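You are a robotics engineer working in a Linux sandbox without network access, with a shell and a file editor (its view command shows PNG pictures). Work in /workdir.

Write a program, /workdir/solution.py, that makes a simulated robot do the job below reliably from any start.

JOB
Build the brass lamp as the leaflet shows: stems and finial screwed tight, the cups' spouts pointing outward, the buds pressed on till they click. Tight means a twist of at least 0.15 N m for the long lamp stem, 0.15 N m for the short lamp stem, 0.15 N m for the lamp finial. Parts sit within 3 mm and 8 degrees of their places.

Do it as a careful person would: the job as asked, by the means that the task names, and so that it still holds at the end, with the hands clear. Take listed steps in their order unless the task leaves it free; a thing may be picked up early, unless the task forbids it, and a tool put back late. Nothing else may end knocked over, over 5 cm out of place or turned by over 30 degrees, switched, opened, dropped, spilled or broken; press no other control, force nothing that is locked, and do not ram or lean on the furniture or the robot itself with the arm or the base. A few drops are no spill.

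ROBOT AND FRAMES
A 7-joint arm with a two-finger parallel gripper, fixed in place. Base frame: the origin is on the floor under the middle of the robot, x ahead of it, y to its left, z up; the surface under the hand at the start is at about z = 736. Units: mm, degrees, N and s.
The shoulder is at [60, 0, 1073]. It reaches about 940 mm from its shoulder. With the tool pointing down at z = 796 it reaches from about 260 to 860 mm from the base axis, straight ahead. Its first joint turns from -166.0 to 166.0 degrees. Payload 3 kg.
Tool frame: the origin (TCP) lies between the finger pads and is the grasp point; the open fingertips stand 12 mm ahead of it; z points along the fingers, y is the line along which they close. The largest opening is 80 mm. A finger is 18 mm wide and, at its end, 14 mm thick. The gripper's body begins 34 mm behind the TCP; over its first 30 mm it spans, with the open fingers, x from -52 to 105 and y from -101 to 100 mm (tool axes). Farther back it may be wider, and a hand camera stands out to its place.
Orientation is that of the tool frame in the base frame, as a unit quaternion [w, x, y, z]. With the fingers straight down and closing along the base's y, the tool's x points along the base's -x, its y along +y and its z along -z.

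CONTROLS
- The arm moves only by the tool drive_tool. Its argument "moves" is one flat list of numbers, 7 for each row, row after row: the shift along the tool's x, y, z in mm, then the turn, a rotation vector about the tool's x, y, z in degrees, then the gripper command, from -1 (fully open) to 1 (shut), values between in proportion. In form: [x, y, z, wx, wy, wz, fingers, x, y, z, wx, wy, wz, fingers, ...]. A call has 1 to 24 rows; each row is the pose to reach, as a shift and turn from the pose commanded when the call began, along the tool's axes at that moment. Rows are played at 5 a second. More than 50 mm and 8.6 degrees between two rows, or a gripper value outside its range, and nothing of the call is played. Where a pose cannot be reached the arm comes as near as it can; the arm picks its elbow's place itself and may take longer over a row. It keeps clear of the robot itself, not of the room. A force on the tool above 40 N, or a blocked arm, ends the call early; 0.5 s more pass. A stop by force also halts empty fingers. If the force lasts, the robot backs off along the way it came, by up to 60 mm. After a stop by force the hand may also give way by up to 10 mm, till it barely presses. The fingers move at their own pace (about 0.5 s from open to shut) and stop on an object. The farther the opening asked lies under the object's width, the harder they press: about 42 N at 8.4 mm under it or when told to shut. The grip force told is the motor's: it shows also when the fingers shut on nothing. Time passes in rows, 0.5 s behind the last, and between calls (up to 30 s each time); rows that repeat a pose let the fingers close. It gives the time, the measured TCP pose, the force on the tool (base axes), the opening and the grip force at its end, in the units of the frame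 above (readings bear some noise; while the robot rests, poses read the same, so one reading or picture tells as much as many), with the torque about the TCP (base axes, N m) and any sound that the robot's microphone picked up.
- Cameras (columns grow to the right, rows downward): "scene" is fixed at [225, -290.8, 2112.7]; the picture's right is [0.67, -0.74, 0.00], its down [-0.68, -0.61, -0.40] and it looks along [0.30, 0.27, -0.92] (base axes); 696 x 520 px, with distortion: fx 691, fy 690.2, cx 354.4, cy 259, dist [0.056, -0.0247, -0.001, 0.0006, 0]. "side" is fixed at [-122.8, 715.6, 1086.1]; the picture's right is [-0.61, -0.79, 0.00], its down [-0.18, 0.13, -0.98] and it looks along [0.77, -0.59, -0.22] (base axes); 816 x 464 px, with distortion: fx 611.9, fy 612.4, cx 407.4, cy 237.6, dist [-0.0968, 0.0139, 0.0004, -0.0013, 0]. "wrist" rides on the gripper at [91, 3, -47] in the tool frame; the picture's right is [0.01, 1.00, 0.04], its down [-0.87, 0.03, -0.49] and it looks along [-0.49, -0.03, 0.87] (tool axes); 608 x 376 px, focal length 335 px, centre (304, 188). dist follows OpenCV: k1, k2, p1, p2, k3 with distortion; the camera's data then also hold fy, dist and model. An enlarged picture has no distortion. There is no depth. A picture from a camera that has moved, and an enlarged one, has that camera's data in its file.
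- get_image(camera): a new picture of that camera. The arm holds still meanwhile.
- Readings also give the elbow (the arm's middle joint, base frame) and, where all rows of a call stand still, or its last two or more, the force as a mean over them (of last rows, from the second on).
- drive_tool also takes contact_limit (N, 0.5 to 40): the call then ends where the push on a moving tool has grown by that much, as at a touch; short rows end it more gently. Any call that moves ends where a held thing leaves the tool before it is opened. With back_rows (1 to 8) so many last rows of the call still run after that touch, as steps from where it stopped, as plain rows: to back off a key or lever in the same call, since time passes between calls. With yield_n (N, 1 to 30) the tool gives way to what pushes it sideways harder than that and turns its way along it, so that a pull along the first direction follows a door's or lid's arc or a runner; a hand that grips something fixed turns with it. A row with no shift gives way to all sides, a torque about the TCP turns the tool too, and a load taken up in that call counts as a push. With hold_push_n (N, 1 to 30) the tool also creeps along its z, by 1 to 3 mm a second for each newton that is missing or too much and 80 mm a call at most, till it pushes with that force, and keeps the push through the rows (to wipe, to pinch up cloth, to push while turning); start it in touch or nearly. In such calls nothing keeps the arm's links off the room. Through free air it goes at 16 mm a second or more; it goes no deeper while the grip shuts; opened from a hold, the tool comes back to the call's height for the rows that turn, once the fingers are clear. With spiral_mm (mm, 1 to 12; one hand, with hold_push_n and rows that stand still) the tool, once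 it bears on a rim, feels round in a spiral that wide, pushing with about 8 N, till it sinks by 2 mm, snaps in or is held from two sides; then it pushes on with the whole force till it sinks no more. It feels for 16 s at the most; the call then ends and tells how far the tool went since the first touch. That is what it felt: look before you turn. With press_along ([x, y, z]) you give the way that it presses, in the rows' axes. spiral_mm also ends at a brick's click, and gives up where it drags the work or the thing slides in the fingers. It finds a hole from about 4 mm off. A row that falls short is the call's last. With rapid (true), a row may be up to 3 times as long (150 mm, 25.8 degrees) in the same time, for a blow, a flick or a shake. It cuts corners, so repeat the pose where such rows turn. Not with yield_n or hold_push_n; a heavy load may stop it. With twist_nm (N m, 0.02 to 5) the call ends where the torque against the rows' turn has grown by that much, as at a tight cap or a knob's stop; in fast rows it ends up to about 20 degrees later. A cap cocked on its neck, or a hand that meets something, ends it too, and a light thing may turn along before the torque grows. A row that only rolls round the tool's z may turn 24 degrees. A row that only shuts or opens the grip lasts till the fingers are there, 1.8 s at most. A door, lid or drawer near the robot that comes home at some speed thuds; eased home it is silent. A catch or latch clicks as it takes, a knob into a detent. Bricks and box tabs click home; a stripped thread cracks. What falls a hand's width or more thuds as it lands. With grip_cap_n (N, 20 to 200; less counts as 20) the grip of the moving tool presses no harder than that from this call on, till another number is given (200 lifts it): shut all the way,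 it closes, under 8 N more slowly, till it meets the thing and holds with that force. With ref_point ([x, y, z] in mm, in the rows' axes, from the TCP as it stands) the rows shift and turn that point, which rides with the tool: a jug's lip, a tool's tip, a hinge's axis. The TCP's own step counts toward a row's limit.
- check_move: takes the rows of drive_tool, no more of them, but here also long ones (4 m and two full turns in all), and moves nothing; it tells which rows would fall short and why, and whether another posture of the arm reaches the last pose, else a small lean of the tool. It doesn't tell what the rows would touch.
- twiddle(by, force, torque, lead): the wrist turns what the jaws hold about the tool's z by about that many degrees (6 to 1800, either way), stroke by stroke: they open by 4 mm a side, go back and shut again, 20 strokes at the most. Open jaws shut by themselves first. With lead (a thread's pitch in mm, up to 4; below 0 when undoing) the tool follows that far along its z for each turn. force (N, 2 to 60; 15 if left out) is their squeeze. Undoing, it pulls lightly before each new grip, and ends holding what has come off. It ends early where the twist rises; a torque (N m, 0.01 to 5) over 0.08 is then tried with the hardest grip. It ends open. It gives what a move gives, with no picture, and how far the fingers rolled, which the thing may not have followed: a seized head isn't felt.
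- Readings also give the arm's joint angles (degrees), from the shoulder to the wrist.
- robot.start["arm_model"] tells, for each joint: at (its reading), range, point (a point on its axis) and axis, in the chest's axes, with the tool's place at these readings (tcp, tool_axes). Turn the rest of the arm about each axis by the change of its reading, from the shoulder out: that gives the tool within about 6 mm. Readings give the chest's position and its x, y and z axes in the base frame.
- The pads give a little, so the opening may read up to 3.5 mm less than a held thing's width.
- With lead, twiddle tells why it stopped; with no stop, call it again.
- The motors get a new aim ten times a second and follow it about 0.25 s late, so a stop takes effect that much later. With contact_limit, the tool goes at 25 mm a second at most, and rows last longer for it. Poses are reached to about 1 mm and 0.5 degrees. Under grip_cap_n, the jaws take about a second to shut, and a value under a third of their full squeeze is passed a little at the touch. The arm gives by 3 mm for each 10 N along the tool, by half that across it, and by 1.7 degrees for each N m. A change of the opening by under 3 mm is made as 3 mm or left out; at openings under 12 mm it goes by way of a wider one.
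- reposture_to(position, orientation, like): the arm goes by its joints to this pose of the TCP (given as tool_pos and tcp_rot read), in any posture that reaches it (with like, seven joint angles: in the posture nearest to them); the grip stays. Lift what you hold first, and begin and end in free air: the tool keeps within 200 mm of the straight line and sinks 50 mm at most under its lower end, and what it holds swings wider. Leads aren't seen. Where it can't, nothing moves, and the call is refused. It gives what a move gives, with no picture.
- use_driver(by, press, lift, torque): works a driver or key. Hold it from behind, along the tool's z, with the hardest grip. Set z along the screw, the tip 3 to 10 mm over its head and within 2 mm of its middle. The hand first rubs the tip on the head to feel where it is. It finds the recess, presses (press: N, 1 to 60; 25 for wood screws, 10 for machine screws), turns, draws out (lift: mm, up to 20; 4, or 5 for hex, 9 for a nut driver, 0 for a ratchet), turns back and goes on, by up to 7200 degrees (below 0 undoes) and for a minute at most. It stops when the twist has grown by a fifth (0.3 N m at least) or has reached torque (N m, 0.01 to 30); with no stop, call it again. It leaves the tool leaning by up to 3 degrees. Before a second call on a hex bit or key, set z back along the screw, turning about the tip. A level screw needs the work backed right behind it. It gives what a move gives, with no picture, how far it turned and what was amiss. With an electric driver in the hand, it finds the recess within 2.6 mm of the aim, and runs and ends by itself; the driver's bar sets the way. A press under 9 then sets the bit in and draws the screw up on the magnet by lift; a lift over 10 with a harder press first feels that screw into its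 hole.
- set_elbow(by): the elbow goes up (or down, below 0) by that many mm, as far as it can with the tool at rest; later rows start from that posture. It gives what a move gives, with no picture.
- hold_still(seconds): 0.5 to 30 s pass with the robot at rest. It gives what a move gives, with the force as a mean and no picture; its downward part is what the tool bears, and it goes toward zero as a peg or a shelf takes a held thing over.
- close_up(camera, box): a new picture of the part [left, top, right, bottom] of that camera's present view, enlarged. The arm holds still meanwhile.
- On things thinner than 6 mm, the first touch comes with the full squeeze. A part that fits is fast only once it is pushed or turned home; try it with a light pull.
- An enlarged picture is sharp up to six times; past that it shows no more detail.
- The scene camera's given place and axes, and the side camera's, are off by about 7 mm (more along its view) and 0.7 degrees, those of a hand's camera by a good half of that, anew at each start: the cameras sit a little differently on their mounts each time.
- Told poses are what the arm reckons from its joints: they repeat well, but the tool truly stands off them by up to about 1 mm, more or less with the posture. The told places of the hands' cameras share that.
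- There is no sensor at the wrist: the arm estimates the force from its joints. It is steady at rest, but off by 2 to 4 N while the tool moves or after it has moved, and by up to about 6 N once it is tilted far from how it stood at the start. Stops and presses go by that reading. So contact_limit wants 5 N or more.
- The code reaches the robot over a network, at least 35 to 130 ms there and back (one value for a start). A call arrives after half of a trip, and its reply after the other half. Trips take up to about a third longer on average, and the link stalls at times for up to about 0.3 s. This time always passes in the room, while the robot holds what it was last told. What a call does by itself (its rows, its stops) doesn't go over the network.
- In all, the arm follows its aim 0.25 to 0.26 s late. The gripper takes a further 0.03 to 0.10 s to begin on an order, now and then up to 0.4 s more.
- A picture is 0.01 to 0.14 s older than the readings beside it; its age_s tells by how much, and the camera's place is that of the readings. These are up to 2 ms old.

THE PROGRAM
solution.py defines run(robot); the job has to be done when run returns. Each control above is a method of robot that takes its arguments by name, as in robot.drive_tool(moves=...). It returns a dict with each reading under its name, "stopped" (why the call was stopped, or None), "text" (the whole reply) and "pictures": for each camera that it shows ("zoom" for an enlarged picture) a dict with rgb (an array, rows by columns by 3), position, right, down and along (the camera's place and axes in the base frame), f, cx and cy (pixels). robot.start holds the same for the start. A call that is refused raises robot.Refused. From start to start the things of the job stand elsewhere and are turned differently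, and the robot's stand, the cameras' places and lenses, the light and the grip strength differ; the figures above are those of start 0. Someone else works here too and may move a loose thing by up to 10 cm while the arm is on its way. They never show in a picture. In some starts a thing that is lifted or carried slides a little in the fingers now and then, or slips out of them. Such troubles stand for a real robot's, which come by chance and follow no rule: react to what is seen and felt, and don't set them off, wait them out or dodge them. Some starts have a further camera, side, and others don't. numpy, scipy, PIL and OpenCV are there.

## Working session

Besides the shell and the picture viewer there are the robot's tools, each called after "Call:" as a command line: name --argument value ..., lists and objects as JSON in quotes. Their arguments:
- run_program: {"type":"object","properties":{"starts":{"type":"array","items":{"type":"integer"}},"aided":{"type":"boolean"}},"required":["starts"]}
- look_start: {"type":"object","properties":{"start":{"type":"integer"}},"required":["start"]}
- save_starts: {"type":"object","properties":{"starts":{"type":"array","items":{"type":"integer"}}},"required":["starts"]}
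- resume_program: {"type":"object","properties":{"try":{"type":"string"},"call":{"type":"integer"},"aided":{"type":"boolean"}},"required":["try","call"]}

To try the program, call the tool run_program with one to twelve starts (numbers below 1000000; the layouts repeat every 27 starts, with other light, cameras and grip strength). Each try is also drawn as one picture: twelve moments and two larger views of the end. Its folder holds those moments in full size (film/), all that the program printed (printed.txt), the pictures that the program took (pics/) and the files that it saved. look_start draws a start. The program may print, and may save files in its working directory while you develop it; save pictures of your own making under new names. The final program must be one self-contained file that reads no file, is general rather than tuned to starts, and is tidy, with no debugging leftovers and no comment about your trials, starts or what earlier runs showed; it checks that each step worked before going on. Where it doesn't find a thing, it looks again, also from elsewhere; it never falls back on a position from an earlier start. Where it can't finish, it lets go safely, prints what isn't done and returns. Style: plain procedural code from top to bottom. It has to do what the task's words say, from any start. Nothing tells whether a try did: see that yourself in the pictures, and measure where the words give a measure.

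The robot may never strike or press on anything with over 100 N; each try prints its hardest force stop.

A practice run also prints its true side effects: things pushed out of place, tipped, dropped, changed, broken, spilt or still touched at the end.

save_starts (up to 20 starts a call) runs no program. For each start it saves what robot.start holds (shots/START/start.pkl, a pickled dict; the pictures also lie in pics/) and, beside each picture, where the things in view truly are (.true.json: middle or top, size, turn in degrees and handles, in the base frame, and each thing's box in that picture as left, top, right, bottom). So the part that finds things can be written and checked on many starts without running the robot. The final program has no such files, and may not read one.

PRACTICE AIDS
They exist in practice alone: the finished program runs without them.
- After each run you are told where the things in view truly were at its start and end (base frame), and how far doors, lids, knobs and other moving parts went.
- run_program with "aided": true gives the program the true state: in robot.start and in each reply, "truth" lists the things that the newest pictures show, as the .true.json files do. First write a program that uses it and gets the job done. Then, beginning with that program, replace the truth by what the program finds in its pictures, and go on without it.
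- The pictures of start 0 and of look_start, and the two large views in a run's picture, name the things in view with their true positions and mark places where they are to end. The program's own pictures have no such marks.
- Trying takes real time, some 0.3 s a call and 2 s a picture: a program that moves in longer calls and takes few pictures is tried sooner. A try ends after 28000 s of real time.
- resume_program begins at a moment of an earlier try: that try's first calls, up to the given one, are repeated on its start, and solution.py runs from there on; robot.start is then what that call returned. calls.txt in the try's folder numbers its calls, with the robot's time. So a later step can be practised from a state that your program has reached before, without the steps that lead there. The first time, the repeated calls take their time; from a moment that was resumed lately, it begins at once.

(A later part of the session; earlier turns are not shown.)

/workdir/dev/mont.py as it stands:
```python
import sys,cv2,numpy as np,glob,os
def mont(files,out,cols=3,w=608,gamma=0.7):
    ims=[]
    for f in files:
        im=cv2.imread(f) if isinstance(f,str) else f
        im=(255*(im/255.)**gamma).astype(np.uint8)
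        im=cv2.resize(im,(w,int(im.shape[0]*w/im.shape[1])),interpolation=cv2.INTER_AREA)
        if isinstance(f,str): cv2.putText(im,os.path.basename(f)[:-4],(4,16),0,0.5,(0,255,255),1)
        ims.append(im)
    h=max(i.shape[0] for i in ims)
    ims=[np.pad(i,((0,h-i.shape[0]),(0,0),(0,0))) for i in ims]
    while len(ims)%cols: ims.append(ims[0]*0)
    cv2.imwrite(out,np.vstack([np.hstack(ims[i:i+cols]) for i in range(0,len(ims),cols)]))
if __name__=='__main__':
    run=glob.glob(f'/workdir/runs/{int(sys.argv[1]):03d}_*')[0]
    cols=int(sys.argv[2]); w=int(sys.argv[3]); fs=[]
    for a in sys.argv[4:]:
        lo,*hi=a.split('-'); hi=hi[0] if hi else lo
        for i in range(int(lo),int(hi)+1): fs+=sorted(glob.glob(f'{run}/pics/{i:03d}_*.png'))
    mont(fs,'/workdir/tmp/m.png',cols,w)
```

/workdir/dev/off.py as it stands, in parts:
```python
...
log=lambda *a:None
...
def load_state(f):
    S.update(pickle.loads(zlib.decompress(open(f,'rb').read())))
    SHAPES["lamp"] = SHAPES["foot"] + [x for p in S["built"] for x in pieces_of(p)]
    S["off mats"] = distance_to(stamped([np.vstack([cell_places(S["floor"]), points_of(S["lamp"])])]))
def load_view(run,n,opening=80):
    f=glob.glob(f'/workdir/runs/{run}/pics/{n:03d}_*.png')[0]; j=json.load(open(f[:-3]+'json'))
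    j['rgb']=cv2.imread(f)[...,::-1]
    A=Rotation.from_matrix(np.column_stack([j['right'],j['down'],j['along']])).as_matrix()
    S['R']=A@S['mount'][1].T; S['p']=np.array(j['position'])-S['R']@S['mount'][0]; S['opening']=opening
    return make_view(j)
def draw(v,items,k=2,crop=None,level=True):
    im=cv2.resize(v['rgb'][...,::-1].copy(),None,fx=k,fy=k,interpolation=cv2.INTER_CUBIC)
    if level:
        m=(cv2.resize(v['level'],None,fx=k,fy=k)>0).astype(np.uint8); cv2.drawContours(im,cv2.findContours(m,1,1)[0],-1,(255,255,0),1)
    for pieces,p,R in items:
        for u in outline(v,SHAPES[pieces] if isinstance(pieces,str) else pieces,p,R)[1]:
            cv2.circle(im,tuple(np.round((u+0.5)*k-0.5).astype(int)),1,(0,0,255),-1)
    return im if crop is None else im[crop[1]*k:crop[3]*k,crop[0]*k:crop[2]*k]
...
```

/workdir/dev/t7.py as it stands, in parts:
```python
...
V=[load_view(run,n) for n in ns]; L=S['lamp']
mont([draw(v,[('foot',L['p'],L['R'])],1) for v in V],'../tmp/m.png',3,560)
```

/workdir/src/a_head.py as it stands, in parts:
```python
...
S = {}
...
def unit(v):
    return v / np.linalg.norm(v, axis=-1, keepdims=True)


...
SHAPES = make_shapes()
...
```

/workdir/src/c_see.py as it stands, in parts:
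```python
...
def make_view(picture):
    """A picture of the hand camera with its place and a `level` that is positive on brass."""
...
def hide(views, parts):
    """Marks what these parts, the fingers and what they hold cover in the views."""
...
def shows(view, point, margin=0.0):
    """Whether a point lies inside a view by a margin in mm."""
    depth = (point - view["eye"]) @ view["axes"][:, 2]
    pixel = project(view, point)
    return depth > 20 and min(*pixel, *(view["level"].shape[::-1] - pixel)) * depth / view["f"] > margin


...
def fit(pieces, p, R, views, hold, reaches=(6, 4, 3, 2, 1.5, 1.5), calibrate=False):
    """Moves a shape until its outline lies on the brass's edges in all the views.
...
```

```bash
cd /workdir/dev && python3 - <<'E'
t=open('off.py').read()
a=t.index('def load_view'); b=t.index('def draw')
t=t[:a]+'''import os,functools
@functools.cache
def pic_index(run):
    calls=[int(l.split()[0]) for l in open(f'/workdir/runs/{run}/calls.txt') if 'get_image' in l or 'close_up' in l]
    files=sorted((f for f in glob.glob(f'/workdir/runs/{run}/pics/*.png') if not os.path.basename(f).startswith('000')),key=lambda f:int(os.path.basename(f).split('_')[0]))
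    op={}; o=80; own=[]
    for l in open(f'/workdir/runs/{run}/log.txt'):
        if l.startswith('  #'):
            m=re.search(r' op=([\\d.]+)',l); o=float(m[1]) if m else o; op[int(l.split()[0][1:])]=o
    calls=[c for c in calls if c in op]
    return {c:(f,op[c]) for c,f in zip(calls,files)}
def load_view(run,n):
    f,opening=pic_index(run)[n]; j=json.load(open(f[:-3]+'json'))
    j['rgb']=cv2.imread(f)[...,::-1]
    A=Rotation.from_matrix(np.column_stack([j['right'],j['down'],j['along']])).as_matrix()
    S['R']=A@S['mount'][1].T; S['p']=np.array(j['position'])-S['R']@S['mount'][0]; S['opening']=opening
    return dict(make_view(j),n=n)
def load_views(run,a,b): return [load_view(run,n) for n in pic_index(run) if a<=n<=b]
def states(run): return sorted(int(re.findall(r'state_(\\d+)',f)[0]) for f in glob.glob(f'/workdir/runs/{run}/state_*.pkl'))
def state_before(run,n):
    k=max([s for s in states(run) if s<=n] or states(run)[:1]); load_state(f'/workdir/runs/{run}/state_{k}.pkl'); return k
'''+t[b:]
open('off.py','w').write(t)
E
cat > t8.py <<'E'
from off import *
for f in glob.glob('../runs/009_start0/state_*.pkl')[:1]: x=pickle.load(open(f,'rb'))['fix']; print(x[:3],np.degrees(x[3:]))
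run='014_start0'; state_before(run,0); V=load_views(run,0,70); L=S['lamp']; hide(V,[])
Q={}; q=None
for l in open(f'../runs/{run}/log.txt'):
    if l.startswith('  #'):
        m=re.search(r' q=(\S+)',l); q=m[1] if m else q; Q[int(l.split()[0][1:])]=q
for v in V:
    if shows(v,L['p'],20):
        H=np.eye(6)*1e7; a=unit(L['p']-v['eye']); H[:3,:3]=1e-5*np.eye(3)+1e3*np.outer(a,a)
        p,_=fit(SHAPES['foot'],L['p'],L['R'],[v],H); d=np.linalg.norm(L['p']-v['eye'])
        print(v['n'],Q[v['n']],round(d),(p-L['p'])@v['axes'],p-L['p'],json.load(open(pic_index(run)[v['n']][0][:-3]+'json'))['age_s'])
E
python3 t8.py
```

```text
[ 0.09 -1.07  6.24] [ 0.3  -0.58 -0.16]
4 [2,-23,-8,156,-8,24,7] 404 [0.53 1.99 0.27] [1.5  0.41 1.37] 0.029
6 [9,-23,-5,156,-5,24,5] 389 [0.26 0.6  0.08] [0.42 0.3  0.4 ] 0.04
8 [17,-23,-1,156,-2,24,3] 390 [ 0.14 -1.12 -0.24] [-0.88 -0.1  -0.74] 0.027
10 [24,-23,1,156,0,24,1] 410 [ 0.14 -2.26 -0.56] [-1.7  -0.67 -1.44] 0.037
12 [31,-23,5,156,2,24,0] 443 [ 0.11 -3.95 -1.36] [-2.9  -1.96 -2.27] 0.014
14 [24,-21,0,143,0,56,1] 464 [ 0.08 -2.11  0.08] [-1.6  -0.71 -1.18] 0.045
16 [18,-21,-3,143,-1,56,2] 447 [-0.15 -0.72  0.03] [-0.54 -0.31 -0.4 ] 0.032
18 [12,-22,-7,143,-3,55,4] 446 [ 0.    0.51 -0.03] [0.41 0.05 0.3 ] 0.019
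20 [8,-22,-13,143,-6,56,6] 459 [ 0.46  1.92 -0.25] [1.55 0.35 1.2 ] 0.03
22 [17,4,-6,149,0,8,0] 262 [-1.33 -0.28 -0.01] [ 0.03 -1.36 -0.13] 0.021
24 [30,22,-17,119,4,39,75] 223 [ 0.    0.17 -0.  ] [ 0.07 -0.12  0.09] 0.032
26 [13,38,-4,77,2,89,-1] 286 [ 0.52 -0.15  0.01] [-0.25  0.48 -0.04] 0.043
28 [15,-10,-3,138,-1,48,2] 383 [-0.1   0.02 -0.  ] [ 0.03 -0.1   0.01] 0.04
30 [20,19,-3,112,-21,55,-60] 275 [0.09 0.07 0.  ] [-0.09  0.06  0.01] 0.028
32 [-3,26,12,104,-6,53,-158] 262 [-0.16 -0.12  0.  ] [ 0.13  0.14 -0.06] 0.023
35 [11,15,-9,113,3,61,-1] 304 [ 0.38  1.06 -0.16] [0.93 0.45 0.48] 0.015
55 [32,15,1,113,0,61,0] 376 [ 0.29 -3.56 -0.25] [-2.98 -1.75 -0.96] 0.032
57 [22,15,-4,113,1,61,0] 310 [ 0.18 -1.32  0.09] [-1.2  -0.25 -0.52] 0.039
```

```bash
cd /workdir && cat > dev/lg.sh <<'E'
#!/bin/bash
# lg.sh RUN [pattern]: log lines without calls, prefixed with the last call number
awk '/^  #/{n=$1; next} {print n, $0}' /workdir/runs/$1/log.txt | grep -E "${2:-.}" | sed "s/np.float64//g; s/array//g; s/\([0-9]\.[0-9][0-9]\)[0-9]*\(e-0[0-9]\)\?/\1\2/g; s/[()']//g; s/  */ /g" | cut -c1-${3:-190}
E
chmod +x dev/lg.sh; dev/lg.sh 014_start0 "PICK|HOLD|SET DOWN|touch|SLIP|SPIRAL|SCREW|TWIST|MISHAP|LAMP" | sed -n 18,100p
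```

```text
#427 LAMP [645.45 102.22 737.04] [-0.65 0.66 0.37] turn 0.0 score 0.95
#473 PICK short stem [599.19 240.67 744.88] tilt 0 score 0.93 {p: [599.19, 240.67, 786.38], width: 23.9, regrasps: 0, cost: -39.99, jaws: 35.9} 9.95e-06
#479 HOLD short stem [ 0.25 -0.16 -0.7 ] [-0.03 -0.22 -0.7 ] [ 0.1 -0.44 1.67] 0.89 -> 0.99
#479 SET DOWN short stem {p: [369.08, 277.1 , 778.44], width: 24.7, spot: [368.87, 277.17, 736.69], regrasps: 0, cost: 3.01, jaws: 36.7} lean 0.00 tilt 0.44
#483 touch [-0.28 0.4 -0.54]
#498 PICK long stem [572.74 315.82 759.57] tilt 76 score 0.05 False False
#498 MISHAP the long stem isnt lying as it was Traceback most recent call last:
#526 LAMP [645.41 102.4 737.08] [-0.44 0.89 0.41] turn 0.0 score 0.95
#574 PICK long stem [586.56 306.15 759.75] tilt 90 score 0.91 {p: [567.42, 285.62, 765.47], width: 29.6, regrasps: 1, cost: 91.51, jaws: 41.6} 28.20
#580 HOLD long stem [0.09 0.16 0.41] [-0. -0.01 0.24] [-0. -0.24 0.24] 0.85 -> 1.00
#580 SET DOWN long stem {p: [430.51, 8.28, 766.76], width: 31.4, spot: [429.89, 9.18, 736.69], regrasps: 0, cost: 51.42, jaws: 43.4} lean 53.24 tilt 9.24
#584 touch [-0.01 0.12 1.14]
#599 PICK long stem [428.72 9.92 736.53] tilt 0 score 0.94 {p: [428.72, 9.92, 798.53], width: 25.7, regrasps: 0, cost: -39.98, jaws: 37.7} 2.45e-05
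#605 HOLD long stem [-1.48 -0.5 -0.84] [-0.15 -0.72 -0.86] [ 0.19 1.68 -4.21] 0.62 -> 0.88
#606 LAMP [645.45 101.99 736.87] [ 0.04 -0.42 -0.22] turn 0.0 score 0.98
#609 LAMP [645.39 101.88 736.78] [-0.06 -0.1 -0.08] turn 0.0 score 0.97
#611 SLIP ON long stem 5.7 [ 0.44 -1.33 -5.72]
#612 SCREW 1030.0 -2.39 None
#613 SCREW 1445.0 -4.0 the twist at the wrist rose to the torque asked for
#620 LAMP [645.59 102.89 737.04] [0.2 1.01 0.26] turn 0.0 score 0.95
#629 PICK branch [627.24 416.01 745.02] tilt 0 score 0.89 {p: [628.54, 416.29, 769.38], width: 24.2, regrasps: 0, cost: -28.81, jaws: 36.2} 19.99
#636 HOLD branch [ 0.09 -0.58 -0.56] [-0.07 -0.77 -0.61] [ 0.55 -0.61 0.5 ] 0.74 -> 0.95
#637 LAMP [645.96 102.38 736.91] [ 0.37 -0.51 -0.13] turn 0.0 score 0.97
#640 LAMP [645.88 102.26 737.12] [-0.08 -0.12 0.21] turn 0.0 score 0.97
#642 SLIP ON branch 29.5 [ 9.69 0.01 -27.92]
#643 SPIRAL branch -0.6 [-1.77 -2.03 -0.07]
#651 LAMP [646.8 101.88 736.53] [ 0.92 -0.38 -0.59] turn -5.1 score 0.93
#657 PICK short stem [368.19 278.01 736.63] tilt 0 score 0.94 {p: [368.19, 278.01, 778.13], width: 23.9, regrasps: 0, cost: -39.99, jaws: 35.9} 1.64e-05
#663 HOLD short stem [ 0.25 0.22 -0.89] [-0.03 0.22 -0.89] [ 0.03 -0.45 -3.47] 0.70 -> 0.81
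#664 LAMP [646.44 101.76 736.63] [-0.36 -0.12 0.1 ] turn -0.3 score 0.95
#667 LAMP [646.61 101.24 736.7 ] [ 0.17 -0.52 0.06] turn 0.1 score 0.93
#669 SLIP ON short stem 10.7 [ -0.11 0. -10.73]
#670 SPIRAL short stem 5.8 [ 1.13 -0.98 -5.83]
#671 SCREW 1030.0 -5.39 None
#672 SCREW 1470.0 -7.79 the twist at the wrist rose to the torque asked for
#679 LAMP [646.54 101.73 736.61] [-0.07 0.48 -0.09] turn -5.1 score 0.92
#687 PICK cup [ 497.7 -117.38 736.71] tilt 0 score 0.92 {p: [ 497.7 , -117.38, 751.71], width: 39.9, regrasps: 0, cost: -39.96, jaws: 51.9} 1.70e-06
#693 HOLD cup [0. 0. 0.] [0. 0. 0.] [0. 0. 0.] 0.16 -> 0.16
#695 HOLD cup [-0.13 -0.34 0.1 ] [-0. -0.34 0.1 ] [0.05 1.02 0.45] 0.88 -> 0.95
#695 SET DOWN cup {p: [443.89, -31.17, 751.81], width: 39.0, spot: [443.73, -31.28, 736.69], regrasps: 0, cost: 0.37, jaws: 51.0} lean 0.19 tilt 1.02
#699 touch [ 0.31 0.17 -0.11]
#718 PICK cup [444.81 -29.35 736.38] tilt 0 score 0.87 {p: [444.81, -29.35, 751.38], width: 39.9, regrasps: 0, cost: -39.96, jaws: 51.9} 1.70e-06
#724 HOLD cup [0.13 0.45 0.89] [0. 0.46 0.88] [-0.01 -1.05 -3. ] 0.28 -> 0.63
#725 LAMP [646.94 100.23 736.84] [ 0.4 -1.49 0.24] turn -0.3 score 0.93
#728 LAMP [646.97 100.02 736.74] [ 0.03 -0.21 -0.1 ] turn 0.0 score 0.94
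#730 SLIP ON cup -1.5 [-0.33 -0. 1.55]
#740 LAMP [646.58 101.7 736.58] [-0.39 1.68 -0.16] turn 0.3 score 0.91
#740 TWIST cup [-0.15 -0.3 -0.36] -3.8 score 0.95
#748 PICK cup [ 466.19 -188.13 736.87] tilt 0 score 0.90 {p: [ 466.19, -188.13, 751.87], width: 39.9, regrasps: 0, cost: -39.96, jaws: 51.9} 3.30e-06
#754 HOLD cup [-0.09 0.28 2.05] [-0.01 0.27 2.05] [0.06 0.6 1.98] 0.09 -> 0.72
#755 LAMP [645.77 100.78 736.53] [-0.81 -0.92 -0.06] turn -0.5 score 0.94
#758 LAMP [645.83 100.59 736.44] [ 0.06 -0.19 -0.09] turn -0.1 score 0.93
#760 SLIP ON cup -1.5 [-0.31 -0.26 1.52]
#768 LAMP [646.54 101.82 736.87] [0.71 1.23 0.43] turn 0.4 score 0.90
#768 TWIST cup [ 0.04 -0.42 -0.11] -3.7 score 0.94
#768 TWIST cup [-0.39 0.87 -0.37] 1.8 score 0.92
#775 PICK cup [ 648.33 -235.58 745.17] tilt 0 score 0.90 {p: [ 648.33, -235.58, 760.17], width: 39.9, regrasps: 0, cost: -30.59, jaws: 51.9} 1.20e-06
#781 HOLD cup [-0.75 0.32 2.49] [0.01 0.4 2.45] [-0.04 6.13 11.22] 0.18 -> 0.55
#783 HOLD cup [-0.15 -0.44 0.07] [ 0. -0.26 0.05] [-0.09 1.5 10.54] 0.76 -> 0.77
#783 SET DOWN cup {p: [ 498.28, -144.55, 754.02], width: 39.0, spot: [ 497.11, -143.31, 736.69], regrasps: 0, cost: 1.46, jaws: 51.0} lean 6.31 tilt 2.36
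#787 touch [-0.38 0.45 -1.42]
#802 PICK cup [ 497.08 -142.46 736.78] tilt 0 score 0.89 {p: [ 497.08, -142.46, 751.78], width: 39.9, regrasps: 0, cost: -33.59, jaws: 51.9} 5.19e-06
#808 HOLD cup [-0.04 -0.53 0.99] [-0.01 -0.52 0.99] [-0.07 0.24 0.36] 0.53 -> 0.97
#809 LAMP [647.43 100.91 736.88] [ 0.89 -0.91 0.02] turn -0.0 score 0.92
#812 LAMP [647.46 100.58 736.95] [ 0.03 -0.33 0.07] turn 0.0 score 0.92
#814 SLIP ON cup -0.9 [-0.19 -0.4 0.87]
#822 LAMP [646.53 101.92 736.79] [-0.94 1.34 -0.16] turn 0.0 score 0.91
#822 TWIST cup [-0.01 -0.46 -0.21] -3.8 score 0.95
#822 TWIST cup [-0.34 0.84 -0.34] 1.7 score 0.93
#822 TWIST cup [ 0.03 -0.22 -0.61] 0.6 score 0.91
#830 PICK cup [ 534.05 -304.82 736.82] tilt 0 score 0.88 {p: [ 534.05, -304.82, 751.82], width: 39.9, regrasps: 0, cost: -8.58, jaws: 51.9} 0.0
#836 HOLD cup [ 0.53 0.52 -0.99] [-0. 0.53 -1.01] [-0.11 -4.27 -0.62] 0.55 -> 0.65
#838 HOLD cup [-0.53 -1.46 0.88] [-0. -1.47 0.9 ] [-0.01 4.21 2.03] 0.64 -> 0.90
#839 SET DOWN cup {p: [ 510.57, -260.76, 751.29], width: 40.3, spot: [ 509.69, -261.11, 736.69], regrasps: 0, cost: 0.11, jaws: 52.3} lean 0.04 tilt 0.11
#843 touch [ 0.03 -0.04 0.21]
#862 PICK cup [ 511.14 -261.39 736.78] tilt 0 score 0.90 {p: [ 511.14, -261.39, 751.78], width: 39.9, regrasps: 0, cost: -37.53, jaws: 51.9} 0.0
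#871 HOLD cup [0. 0. 0.] [0. 0. 0.] [0. 0. 0.] 0.15 -> 0.15
#873 HOLD cup [-0.17 -0.02 1.85] [ 0. -0.03 1.85] [0.06 1.39 0.35] 0.35 -> 0.91
#873 SET DOWN cup {p: [ 509.74, -261.42, 751.91], width: 39.0, spot: [ 509.69, -261.11, 736.69], regrasps: 0, cost: 5.89, jaws: 51.0} lean 0.16 tilt 1.39
#877 touch [-0.34 -0.28 0.29]
#892 PICK cup [ 509.46 -261.47 737.01] tilt 0 score 0.85 {p: [ 509.46, -261.47, 752.01], width: 39.9, regrasps: 0, cost: -39.98, jaws: 51.9} 4.97e-06
#900 HOLD cup [0. 0. 0.] [0. 0. 0.] [0. 0. 0.] 0.04 -> 0.04
#902 HOLD cup [-0.16 0.09 1.87] [-0. 0.08 1.87] [0.05 1.24 0.18] 0.34 -> 0.93
```

```bash
cd /workdir/dev && cat > v.py <<'E'
"""v.py RUN COLS W calls...: pictures with the brass edges"""
from off import *
run=sys.argv[1]; ims=[]
for a in sys.argv[4:]:
    lo,*hi=map(int,a.split('-')); state_before(run,lo); S['held']=None
    for v in load_views(run,lo,hi[0] if hi else lo):
        im=draw(v,[],1); cv2.drawContours(im,cv2.findContours(v['fingers'],1,1)[0],-1,(255,0,255),1); cv2.putText(im,str(v['n']),(4,18),0,0.7,(0,255,255),2); ims.append(im)
mont(ims,'../tmp/m.png',int(sys.argv[2]),int(sys.argv[3]))
E
python3 v.py 014_start0 4 440 693 695 724 754 781 808 836 871 873 900 605 663; cd ..; dev/lg.sh 014_start7 "PICK|HOLD|SET DOWN|touch|SLIP|SPIRAL|SCREW|MISHAP|PRESS|STOCK" 150| grep -v "cup"
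```

```text
#32 MISHAP the views of the foot disagree Traceback most recent call last:
#100 STOCK [] 
#106 PICK dish [ 799.96 -108.55 748.03] tilt 0 score 0.97 {p: [ 799.96, -108.55, 767.03], width: 22, regrasps: 0, cost: -39.98, jaws: 34} 2.83e-06
#112 HOLD dish [-0.56 -0.34 -0.69] [-0.41 -0.38 -0.69] [ 0.33 1.15 -0.1 ] 0.62 -> 0.89
#118 SLIP ON dish 0.5 [-0.35 0.18 -0.51]
#132 PICK bud [521.01 -86.77 746.87] tilt 90 score 0.94 None None
#132 MISHAP the bud isnt lying as it was Traceback most recent call last:
#190 STOCK [] 
#196 PICK bud [603.57 -55.08 754.68] tilt 90 score 0.96 {p: [609.35, -63.92, 761.18], width: 22.09, regrasps: 2, cost: 240.02, jaws: 34.09} 8.53e-07
#202 HOLD bud [ 0.36 -1.43 -0.92] [ 0.05 -1.26 -0.68] [ 0.03 -2.55 1.93] 0.65 -> 0.99
#202 SET DOWN bud {p: [ 436.12, -290.16, 753.53], width: 23.4, spot: [ 436.07, -290.16, 739.52], regrasps: 1, cost: 300.02, jaws: 35.4} lean 8.53e-07 
#206 touch [ 0.38 0.06 -0.83]
#215 MISHAP the hand cant get at the long stem Traceback most recent call last:
#277 STOCK [] 
#283 PICK finial [685.14 244.53 761.35] tilt 90 score 0.90 {p: [675.6 , 216.78, 770.02], width: 26.6, regrasps: 1, cost: 111.20, jaws: 38.6} 48.61
#292 HOLD finial [-0.44 0.32 0.65] [-0.04 0.21 0.28] [ 0.01 1.12 -0.33] 0.81 -> 0.82
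#292 SET DOWN finial {p: [443.56, 355.02, 771.35], width: 28.0, spot: [438.11, 356.98, 739.52], regrasps: 0, cost: 35.98, jaws: 40.0} lean 35.47 tilt 
#296 touch [ 0.64 -0.12 -1.05]
#311 PICK long stem [575.15 201.23 763.73] tilt 92 score 0.71 {p: [547.35, 204.89, 770.61], width: 29.6, regrasps: 2, cost: 186.46, jaws: 41.6} 17.13
#317 HOLD long stem [ 0.35 0.08 -0.29] [-0.19 -0.39 1.53] [-0.02 -2.39 -0.62] 0.79 -> 0.96
#317 SET DOWN long stem {p: [360.65, 199.36, 762.61], width: 30.8, spot: [359.89, 216.71, 739.52], regrasps: 1, cost: 308.80, jaws: 42.8} lean 17.13 t
#321 touch [0.05 0.04 0.09]
#336 PICK long stem [365.26 171.48 754.76] tilt 90 score 0.91 {p: [363.65, 202.09, 760.52], width: 29.6, regrasps: 1, cost: 84.03, jaws: 41.6} 43.28
#342 HOLD long stem [ 0.14 -0.04 -0.3 ] [-0.01 -0.2 -0.14] [-0.04 -0.27 -0.32] 0.83 -> 0.85
#342 SET DOWN long stem {p: [359.52, 241.67, 773.45], width: 31.6, spot: [359.82, 241.52, 739.52], regrasps: 0, cost: 60.36, jaws: 43.6} lean 36.52 ti
#346 touch [ 0.08 0.03 -0.55]
#361 PICK long stem [359.08 241.3 739.05] tilt 0 score 0.95 {p: [359.08, 241.3 , 801.05], width: 25.7, regrasps: 0, cost: -39.99, jaws: 37.7} 2.10e-05
#368 HOLD long stem [-0.15 -0.04 1.8 ] [ 0.02 -0.37 1.8 ] [ 0.41 0.22 -0.24] 0.63 -> 0.93
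#374 SLIP ON long stem 4.2 [-0.25 -0.08 -4.19]
#375 SCREW 1000.0 -4.60 None
#376 SCREW 1440.0 -6.90 the twist at the wrist rose to the torque asked for
#389 PICK branch [608.51 448.25 747.49] tilt 0 score 0.90 {p: [608.51, 448.25, 769.49], width: 24.2, regrasps: 0, cost: -39.99, jaws: 36.2} 4.43e-06
#395 HOLD branch [ 0.08 -0.02 0.11] [-0.01 -0.04 0.11] [ 0.08 -0.34 -6.82] 0.06 -> 0.93
#401 SLIP ON branch 0.2 [-0.58 -0.29 -0.25]
#415 PICK short stem [635.15 250.56 747.58] tilt 0 score 0.95 {p: [635.15, 250.56, 789.08], width: 23.9, regrasps: 0, cost: -39.98, jaws: 35.9} 7.68e-
#421 HOLD short stem [-0.99 0.06 0.07] [-0.14 0.21 0.06] [-0.21 1.36 2.11] 0.92 -> 0.97
#427 SLIP ON short stem 5.2 [ 0.08 0.42 -5.23]
#428 SCREW 1170.0 -5.30 None
#429 SCREW 1456.0 -6.5 the twist at the wrist rose to the torque asked for
#562 touch [ 0.33 -0.41 3.57]
#606 PICK bud [723.15 -86.79 746.7 ] tilt 10 score 0.92 {p: [721.68, -84.24, 763.95], width: 14.8, regrasps: 1, cost: 101.60, jaws: 26.8} 9.67
#612 HOLD bud [-1.36 -0.23 0.28] [ 0.07 -0.18 0.18] [0.01 7.78 4.61] 0.71 -> 0.92
#613 SET DOWN bud {p: [ 518.97, -206.85, 756.79], width: 15.9, spot: [ 520.91, -206.37, 739.52], regrasps: 0, cost: 5.26, jaws: 27.9} lean 7.80 tilt 0
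#617 touch [ 0.13 -0.05 -1.69]
#634 PICK bud [ 519.39 -206.86 739.26] tilt 0 score 0.95 {p: [ 519.39, -206.86, 756.76], width: 14.8, regrasps: 0, cost: -39.98, jaws: 26.8} 5.19e-06
#638 MISHAP the bud left the fingers Traceback most recent call last:
#662 MISHAP the lamps foot isnt to be seen Traceback most recent call last:
#684 MISHAP the lamps foot isnt to be seen Traceback most recent call last:
#742 STOCK [] 
#748 PICK bud [ 741.57 -233.83 746.97] tilt 10 score 0.94 {p: [ 738.68, -235.07, 764.18], width: 14.8, regrasps: 1, cost: 101.49, jaws: 26.8} 10.35
#754 HOLD bud [-1.45 -0.19 0.15] [ 0.07 -0.21 0.03] [-0.08 8.29 -2.92] 0.60 -> 0.89
#755 SET DOWN bud {p: [ 623.77, -186.02, 764.82], width: 15.9, spot: [ 625.56, -184.83, 747.52], regrasps: 0, cost: 1.67, jaws: 27.9} lean 8.46 tilt 0
#759 touch [-0.17 -0.58 -0.92]
#774 PICK bud [ 625.8 -185.37 746.97] tilt 10 score 0.94 {p: [ 622.94, -186.66, 764.18], width: 14.8, regrasps: 1, cost: 101.86, jaws: 26.8} 10.31
#780 HOLD bud [-1.2 -0.13 -0.06] [ 0.06 -0.17 -0.14] [ 0.01 6.85 -3.44] 0.61 -> 0.89
#781 SET DOWN bud {p: [ 623.96, -185.98, 764.71], width: 15.9, spot: [ 625.56, -184.83, 747.52], regrasps: 0, cost: 1.33, jaws: 27.9} lean 6.78 tilt 0
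#785 touch [ 0.34 -0.32 -0.61]
#800 PICK bud [ 625.95 -185.04 747.53] tilt 10 score 0.94 {p: [ 623. , -186.16, 764.75], width: 14.8, regrasps: 1, cost: 101.81, jaws: 26.8} 10.37
#806 HOLD bud [-0.85 -0.25 0.2 ] [ 0.07 -0.23 0.16] [0.11 5.02 5.28] 0.81 -> 0.92
#807 SET DOWN bud {p: [ 624.66, -185.29, 764.84], width: 15.9, spot: [ 625.56, -184.83, 747.52], regrasps: 0, cost: 0.95, jaws: 27.9} lean 4.98 tilt 0
#811 touch [ 1.04 -0.81 -0.54]
#826 PICK bud [ 627.31 -185.25 747.12] tilt 10 score 0.94 {p: [ 624.39, -186.38, 764.34], width: 14.8, regrasps: 1, cost: 101.79, jaws: 26.8} 10.29
#832 HOLD bud [-1.21 -0.38 0.52] [ 0.07 -0.39 0.45] [ 0. 6.98 -1.21] 0.76 -> 0.88
#833 SET DOWN bud {p: [ 623.75, -185.84, 764.83], width: 15.9, spot: [ 625.56, -184.83, 747.52], regrasps: 0, cost: 1.34, jaws: 27.9} lean 6.79 tilt 0
#837 touch [-0.45 -0.36 -0.73]
#852 PICK bud [ 625.31 -184.69 746.41] tilt 10 score 0.94 {p: [ 622.55, -185.81, 763.65], width: 14.8, regrasps: 1, cost: 101.71, jaws: 26.8} 9.80
#856 MISHAP the bud left the fingers Traceback most recent call last:
#920 STOCK [] 
#926 PICK bud [ 617.2 -186.03 747.09] tilt 0 score 0.94 {p: [ 617.2 , -186.03, 764.59], width: 14.8, regrasps: 0, cost: 0.72, jaws: 26.8} 4.75e-06
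#932 HOLD bud [ 0.02 -0.1 -0.27] [-0. -0.1 -0.27] [ 0.01 -0.11 -0.04] 0.42 -> 0.47
#934 HOLD bud [-0.52 -0.13 0.09] [ 0.03 -0.13 0.08] [ 0. 3. -0.22] 0.95 -> 1.00
#934 SET DOWN bud {p: [396.42, 243.51, 757.15], width: 15.9, spot: [396.15, 243.37, 739.52], regrasps: 0, cost: 2.99, jaws: 27.9} lean 0.11 tilt 3.00
#938 touch [ 0.08 0.39 -0.75]
#957 PICK bud [395.81 243.02 739.14] tilt 0 score 0.95 {p: [395.81, 243.02, 756.64], width: 14.8, regrasps: 0, cost: -39.97, jaws: 26.8} 4.51e-06
#963 HOLD bud [-0.3 -0. -0.41] [ 0.01 -0.02 -0.41] [0.1 1.73 0.84] 0.46 -> 0.53
#969 SLIP ON bud 1.9 [-0.11 0.09 -1.87]
#970 PRESSED -0.2 snap
#984 PICK bud [ 501.43 -200.1 746.53] tilt 90 score 0.96 {p: [ 514.48, -201.48, 755.95], width: 14.8, regrasps: 1, cost: 96.61, jaws: 26.8} 43.00
#992 HOLD bud [-1.11 0.31 -0.07] [-0.05 0.84 -1.43] [-0.03 9.42 3.68] 0.80 -> 0.81
#993 SET DOWN bud {p: [ 522.16, -206.62, 757.45], width: 15.9, spot: [ 520.99, -206.19, 739.52], regrasps: 1, cost: 308.13, jaws: 27.9} lean 43.00 til
#997 touch [ 0.04 0.32 -1.15]
#1012 PICK bud [ 509.41 -205.37 746.81] tilt 90 score 0.98 {p: [ 522.46, -206.72, 756.22], width: 14.8, regrasps: 1, cost: 96.61, jaws: 26.8} 42.99
#1020 HOLD bud [ 1.05 -0.25 -0.87] [-0.05 -0.33 0.15] [-0.01 -8.17 -0.63] 0.53 -> 0.77
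#1021 SET DOWN bud {p: [ 519.85, -210.8 , 756.53], width: 15.9, spot: [ 520.99, -206.19, 739.52], regrasps: 0, cost: 48.91, jaws: 27.9} lean 28.81 til
#1025 touch [ 0.25 0.2 -0.23]
#1040 PICK bud [ 521.22 -206.04 738.94] tilt 0 score 0.94 {p: [ 521.22, -206.04, 756.44], width: 14.8, regrasps: 0, cost: -39.98, jaws: 26.8} 2.25e-06
#1044 MISHAP the bud left the fingers Traceback most recent call last:
#1104 STOCK [] 
#1110 PICK bud [ 414.88 -113.57 746.52] tilt 90 score 0.98 {p: [ 424.82, -124.03, 755.74], width: 14.8, regrasps: 1, cost: 92.36, jaws: 26.8} 48.00
#1116 HOLD bud [ 0.54 0.01 -0.03] [-0.04 0.16 0.46] [ 0.01 -4.08 1.26] 0.93 -> 0.94
#1117 SET DOWN bud {p: [ 522.18, -212.2 , 756.24], width: 15.9, spot: [ 520.95, -206.27, 739.52], regrasps: 0, cost: 33.72, jaws: 27.9} lean 30.41 til
#1121 touch [ 0.22 -0. -0.64]
#1136 PICK bud [ 521.29 -204.63 739.1 ] tilt 0 score 0.94 {p: [ 521.29, -204.63, 756.6 ], width: 14.8, regrasps: 0, cost: -39.98, jaws: 26.8} 3.19e-06
#1144 HOLD bud [ 0.12 -0.21 -0.88] [-0. -0.21 -0.88] [-0.02 -0.66 0.29] 0.39 -> 0.43
#1146 HOLD bud [-0.6 0.17 0.38] [0.07 0.16 0.36] [ 0.01 3.61 -1.02] 0.97 -> 1.00
#1146 SET DOWN bud {p: [ 520.8 , -206.22, 757.12], width: 15.9, spot: [ 520.95, -206.27, 739.52], regrasps: 0, cost: 0.34, jaws: 27.9} lean 0.15 tilt 
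#1150 touch [ 1. -0.68 -0.52]
#1165 PICK bud [ 521.97 -207.37 739.2 ] tilt 0 score 0.95 {p: [ 521.97, -207.37, 756.7 ], width: 14.8, regrasps: 0, cost: -39.99, jaws: 26.8} 4.97e-06
#1169 MISHAP the bud left the fingers Traceback most recent call last:
#1227 STOCK [] 
#1233 PICK bud [ 431.34 -283.61 746.6 ] tilt 90 score 0.95 {p: [ 437.58, -292.66, 757.55], width: 14.8, regrasps: 1, cost: 114.23, jaws: 26.8} 32.00
#1237 MISHAP the hand finds no free way Traceback most recent call last:
#1238 MISHAP the hand finds no free way Traceback most recent call last:
#1239 MISHAP the hand finds no free way Traceback most recent call last:
#1240 MISHAP the hand finds no free way Traceback most recent call last:
```

View /workdir/tmp/m.png

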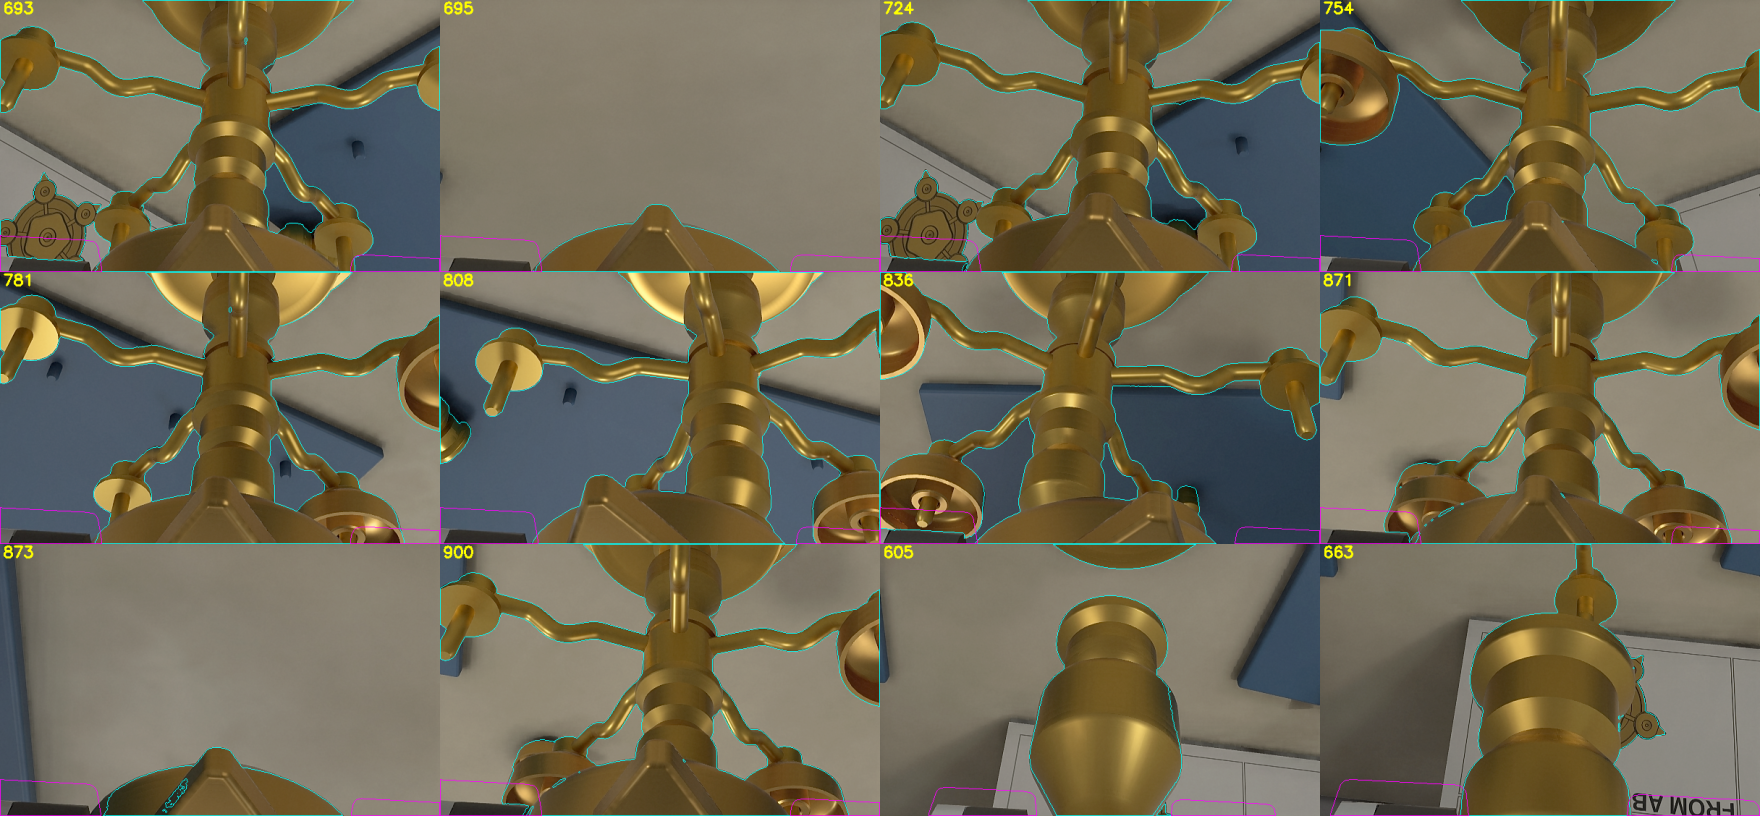

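```bash
cd /workdir && wc -l src/*.py && cat src/a_head.py
```

```text
  166 src/a_head.py
  268 src/b_arm.py
  208 src/c_see.py
  399 src/d_find.py
  247 src/e_plan.py
  294 src/f_build.py
 1582 total
"""Builds the brass lamp of the leaflet with one arm and its hand camera.

Lengths are in mm. A pose is a position and a rotation matrix in the base frame.
A part's own frame has its origin in the middle of its underside and z along its axis.
"""
from itertools import compress, product

import cv2
import numpy as np
from scipy.ndimage import distance_transform_edt
from scipy.sparse.csgraph import connected_components
from scipy.spatial.transform import Rotation

UP = np.array([0.0, 0.0, 1.0])
MAT_HEIGHT = 8
PIN_CIRCLE = 72.0

STEPS = ["dish", "long stem", "branch", "short stem"] + 5 * ["cup"] + 5 * ["bud"] + ["bowl", "finial"]
THREADED = ("long stem", "short stem", "finial")
FLAT = ("dish", "branch", "bowl")
# Heights over the table: of each part's seat, and of the tip of the stud or pin that it goes on.
SEATS = {"dish": (40, 66), "long stem": (55, 66), "branch": (115, 146), "short stem": (135, 146),
         "cup": (125.8, 145.3), "bud": (136.8, 145.3), "bowl": (180, 207), "finial": (196, 207)}
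# The turn after which a part looks the same again; the others are round.
PERIODS = {"branch": 72, "bowl": 72, "cup": 360}

# What is known of the robot and the table at present.
S = {}


# ---------------------------------------------------------------- geometry

def unit(v):
    return v / np.linalg.norm(v, axis=-1, keepdims=True)


def turn(axes, degrees):
    return Rotation.from_euler(axes, degrees, degrees=True).as_matrix()


def heading(v):
    return np.degrees(np.arctan2(v[..., 1], v[..., 0]))


def toward(degrees):
    return turn("z", degrees)[:, 0]


def wrap(degrees, period=360.0):
    return (degrees + period / 2) % period - period / 2


def apart(a, b):
    """The distance between points, as seen from above."""
    return np.linalg.norm((a - b)[..., :2], axis=-1)


def thinned(points, spacing):
    """Those of the points that keep a distance from all that were kept before them."""
    kept = []
    for point in points:
        if not kept or apart(np.array(kept), point).min() > spacing:
            kept.append(point)
    return kept


def angle_between(A, B):
    return np.degrees(Rotation.from_matrix(np.swapaxes(A, -1, -2) @ B).magnitude())


def tilt_of(R):
    return np.degrees(np.arccos(np.clip(R[2, 2], -1, 1)))


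def hand_down(yaw, lean=0.0):
    """Fingers down and the camera side toward yaw; a positive lean raises the camera side."""
    return turn("ZXY", [yaw, 180, lean])


def between(start, end, share):
    spin = Rotation.from_matrix(start[1].T @ end[1]).as_rotvec()
    return start[0] + share * (end[0] - start[0]), start[1] @ Rotation.from_rotvec(share * spin).as_matrix()


def placed(points, p, R):
    """Points of a frame as they lie with that frame at one pose, or at each of many."""
    return points @ np.swapaxes(R, -1, -2) + p[..., None, :]


def box(xs, ys, zs):
    return np.array([[x, y, z] for z in zs for y in ys for x in xs], float)


def disc(radius):
    return cv2.getStructuringElement(cv2.MORPH_ELLIPSE, (2 * radius + 1, 2 * radius + 1))


def ring(radius, z, count=40, x=0.0):
    a = np.arange(count) * 2 * np.pi / count
    return np.column_stack([x + radius * np.cos(a), radius * np.sin(a), np.full(count, float(z))])


def lathe(*runs, count=40, x=0.0):
    """Convex pieces of a turned shape, each from a run of (radius, height) pairs."""
    return [np.vstack([ring(r, z, count, x) for r, z in run]) for run in runs]


def five_fold(pieces):
    return [piece @ turn("z", 72 * k).T for k in range(5) for piece in pieces]


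def make_shapes():
    """The outer shape of each kind of part, as convex pieces."""
    socket = lathe([(13.9, 0), (13.9, 2.8), (10.9, 6)], [(10.9, 6), (10.9, 14.2), (8, 16.7)])
    a = np.radians(np.arange(-36, 37, 4))
    r = 37.8 + 2.9 * np.cos(5 * a) + 0.9 * np.cos(10 * a) - 0.2 * np.cos(15 * a)
    lip = np.vstack([np.column_stack([r * np.cos(a), r * np.sin(a), np.full(len(a), 8.7)]), ring(11, 0, 10)])
    spout = np.array([[x, side * y, z] for x, y in ((17, 8.1), (30.8, 1.1)) for side in (1, -1) for z in (11.2, 14)])
    arm = lathe([(6.6, 0), (6.6, 9.4)], [(11.4, 9.4), (11.4, 10.8)], [(2.9, 10.8), (2.9, 28.8), (1.6, 30.3)],
                count=24, x=PIN_CIRCLE)
    bends = [ring(2.9, x, 8)[:, ::-1] + z * UP for x, z in ((11, 3.6), (28.7, 3.6), (41.2, 9.8), (53, 3.6), (66, 3.6))]
    arm += [np.vstack(pair) for pair in zip(bends, bends[1:])]
    return {
        "foot": lathe([(66.8, 2.5), (67.4, 5.7), (61, 7)], [(61, 7), (59, 13.5), (48, 18.5), (23, 26)],
                      [(23, 26), (16, 33)], [(16, 33.5), (18.5, 36.5), (8, 40)], [(3.7, 40), (3.7, 65), (2.7, 66)],
                      count=72),
        "dish": lathe([(11, 0), (44.45, 6)], [(11, 0), (11, 15)], count=64),
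        "long stem": socket + lathe([(8.5, 17), (14.8, 22.3), (14.8, 35.8), (8, 47)], [(8, 47), (8, 51)],
                                    [(8, 51), (12.85, 55), (12.85, 60.2)], [(3.75, 60), (3.75, 90.1), (2.75, 91.1)]),
        "branch": lathe([(12.1, 0.3), (12.1, 20)]) + five_fold(arm),
        "short stem": socket + lathe([(7.8, 16.8), (11.8, 22.3), (11.8, 32.2), (7.8, 36.8)],
                                     [(7.8, 36.8), (11.95, 41.7), (11.95, 45.2)], [(3.8, 45), (3.8, 71), (2.8, 72)]),
        "cup": lathe([(12, 0), (19.93, 6.8), (19.93, 14.4)]) + [spout],
        "bud": lathe([(6.75, 0), (7.4, 12.8), (2, 21.1)]),
        "bowl": five_fold([lip]) + lathe([(11, 0), (11, 16)]),
        "finial": socket + lathe([(7.9, 16.1), (13.3, 22.1), (13.3, 30.7), (5, 39.2)],
                                 [(5, 39.2), (6.9, 43.1), (0.8, 55.4)]),
    }


SHAPES = make_shapes()


def moved(part, p, R):
    """A part that is given in a frame, as it lies with that frame at a pose."""
    return dict(part, p=p + R @ part["p"], R=R @ part["R"])


def on_lamp(place):
    return moved(place, S["lamp"]["p"], S["lamp"]["R"])


def in_hand():
    return moved(S["held"], S["p"], S["R"])


def pieces_of(part):
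    return [placed(piece, part["p"], part["R"]) for piece in SHAPES[part["kind"]]]


def points_of(part):
    return np.vstack(pieces_of(part))


def middle_of(part):
    return part["p"] + part["R"][:, 2] * np.vstack(SHAPES[part["kind"]])[:, 2].max() / 2
```

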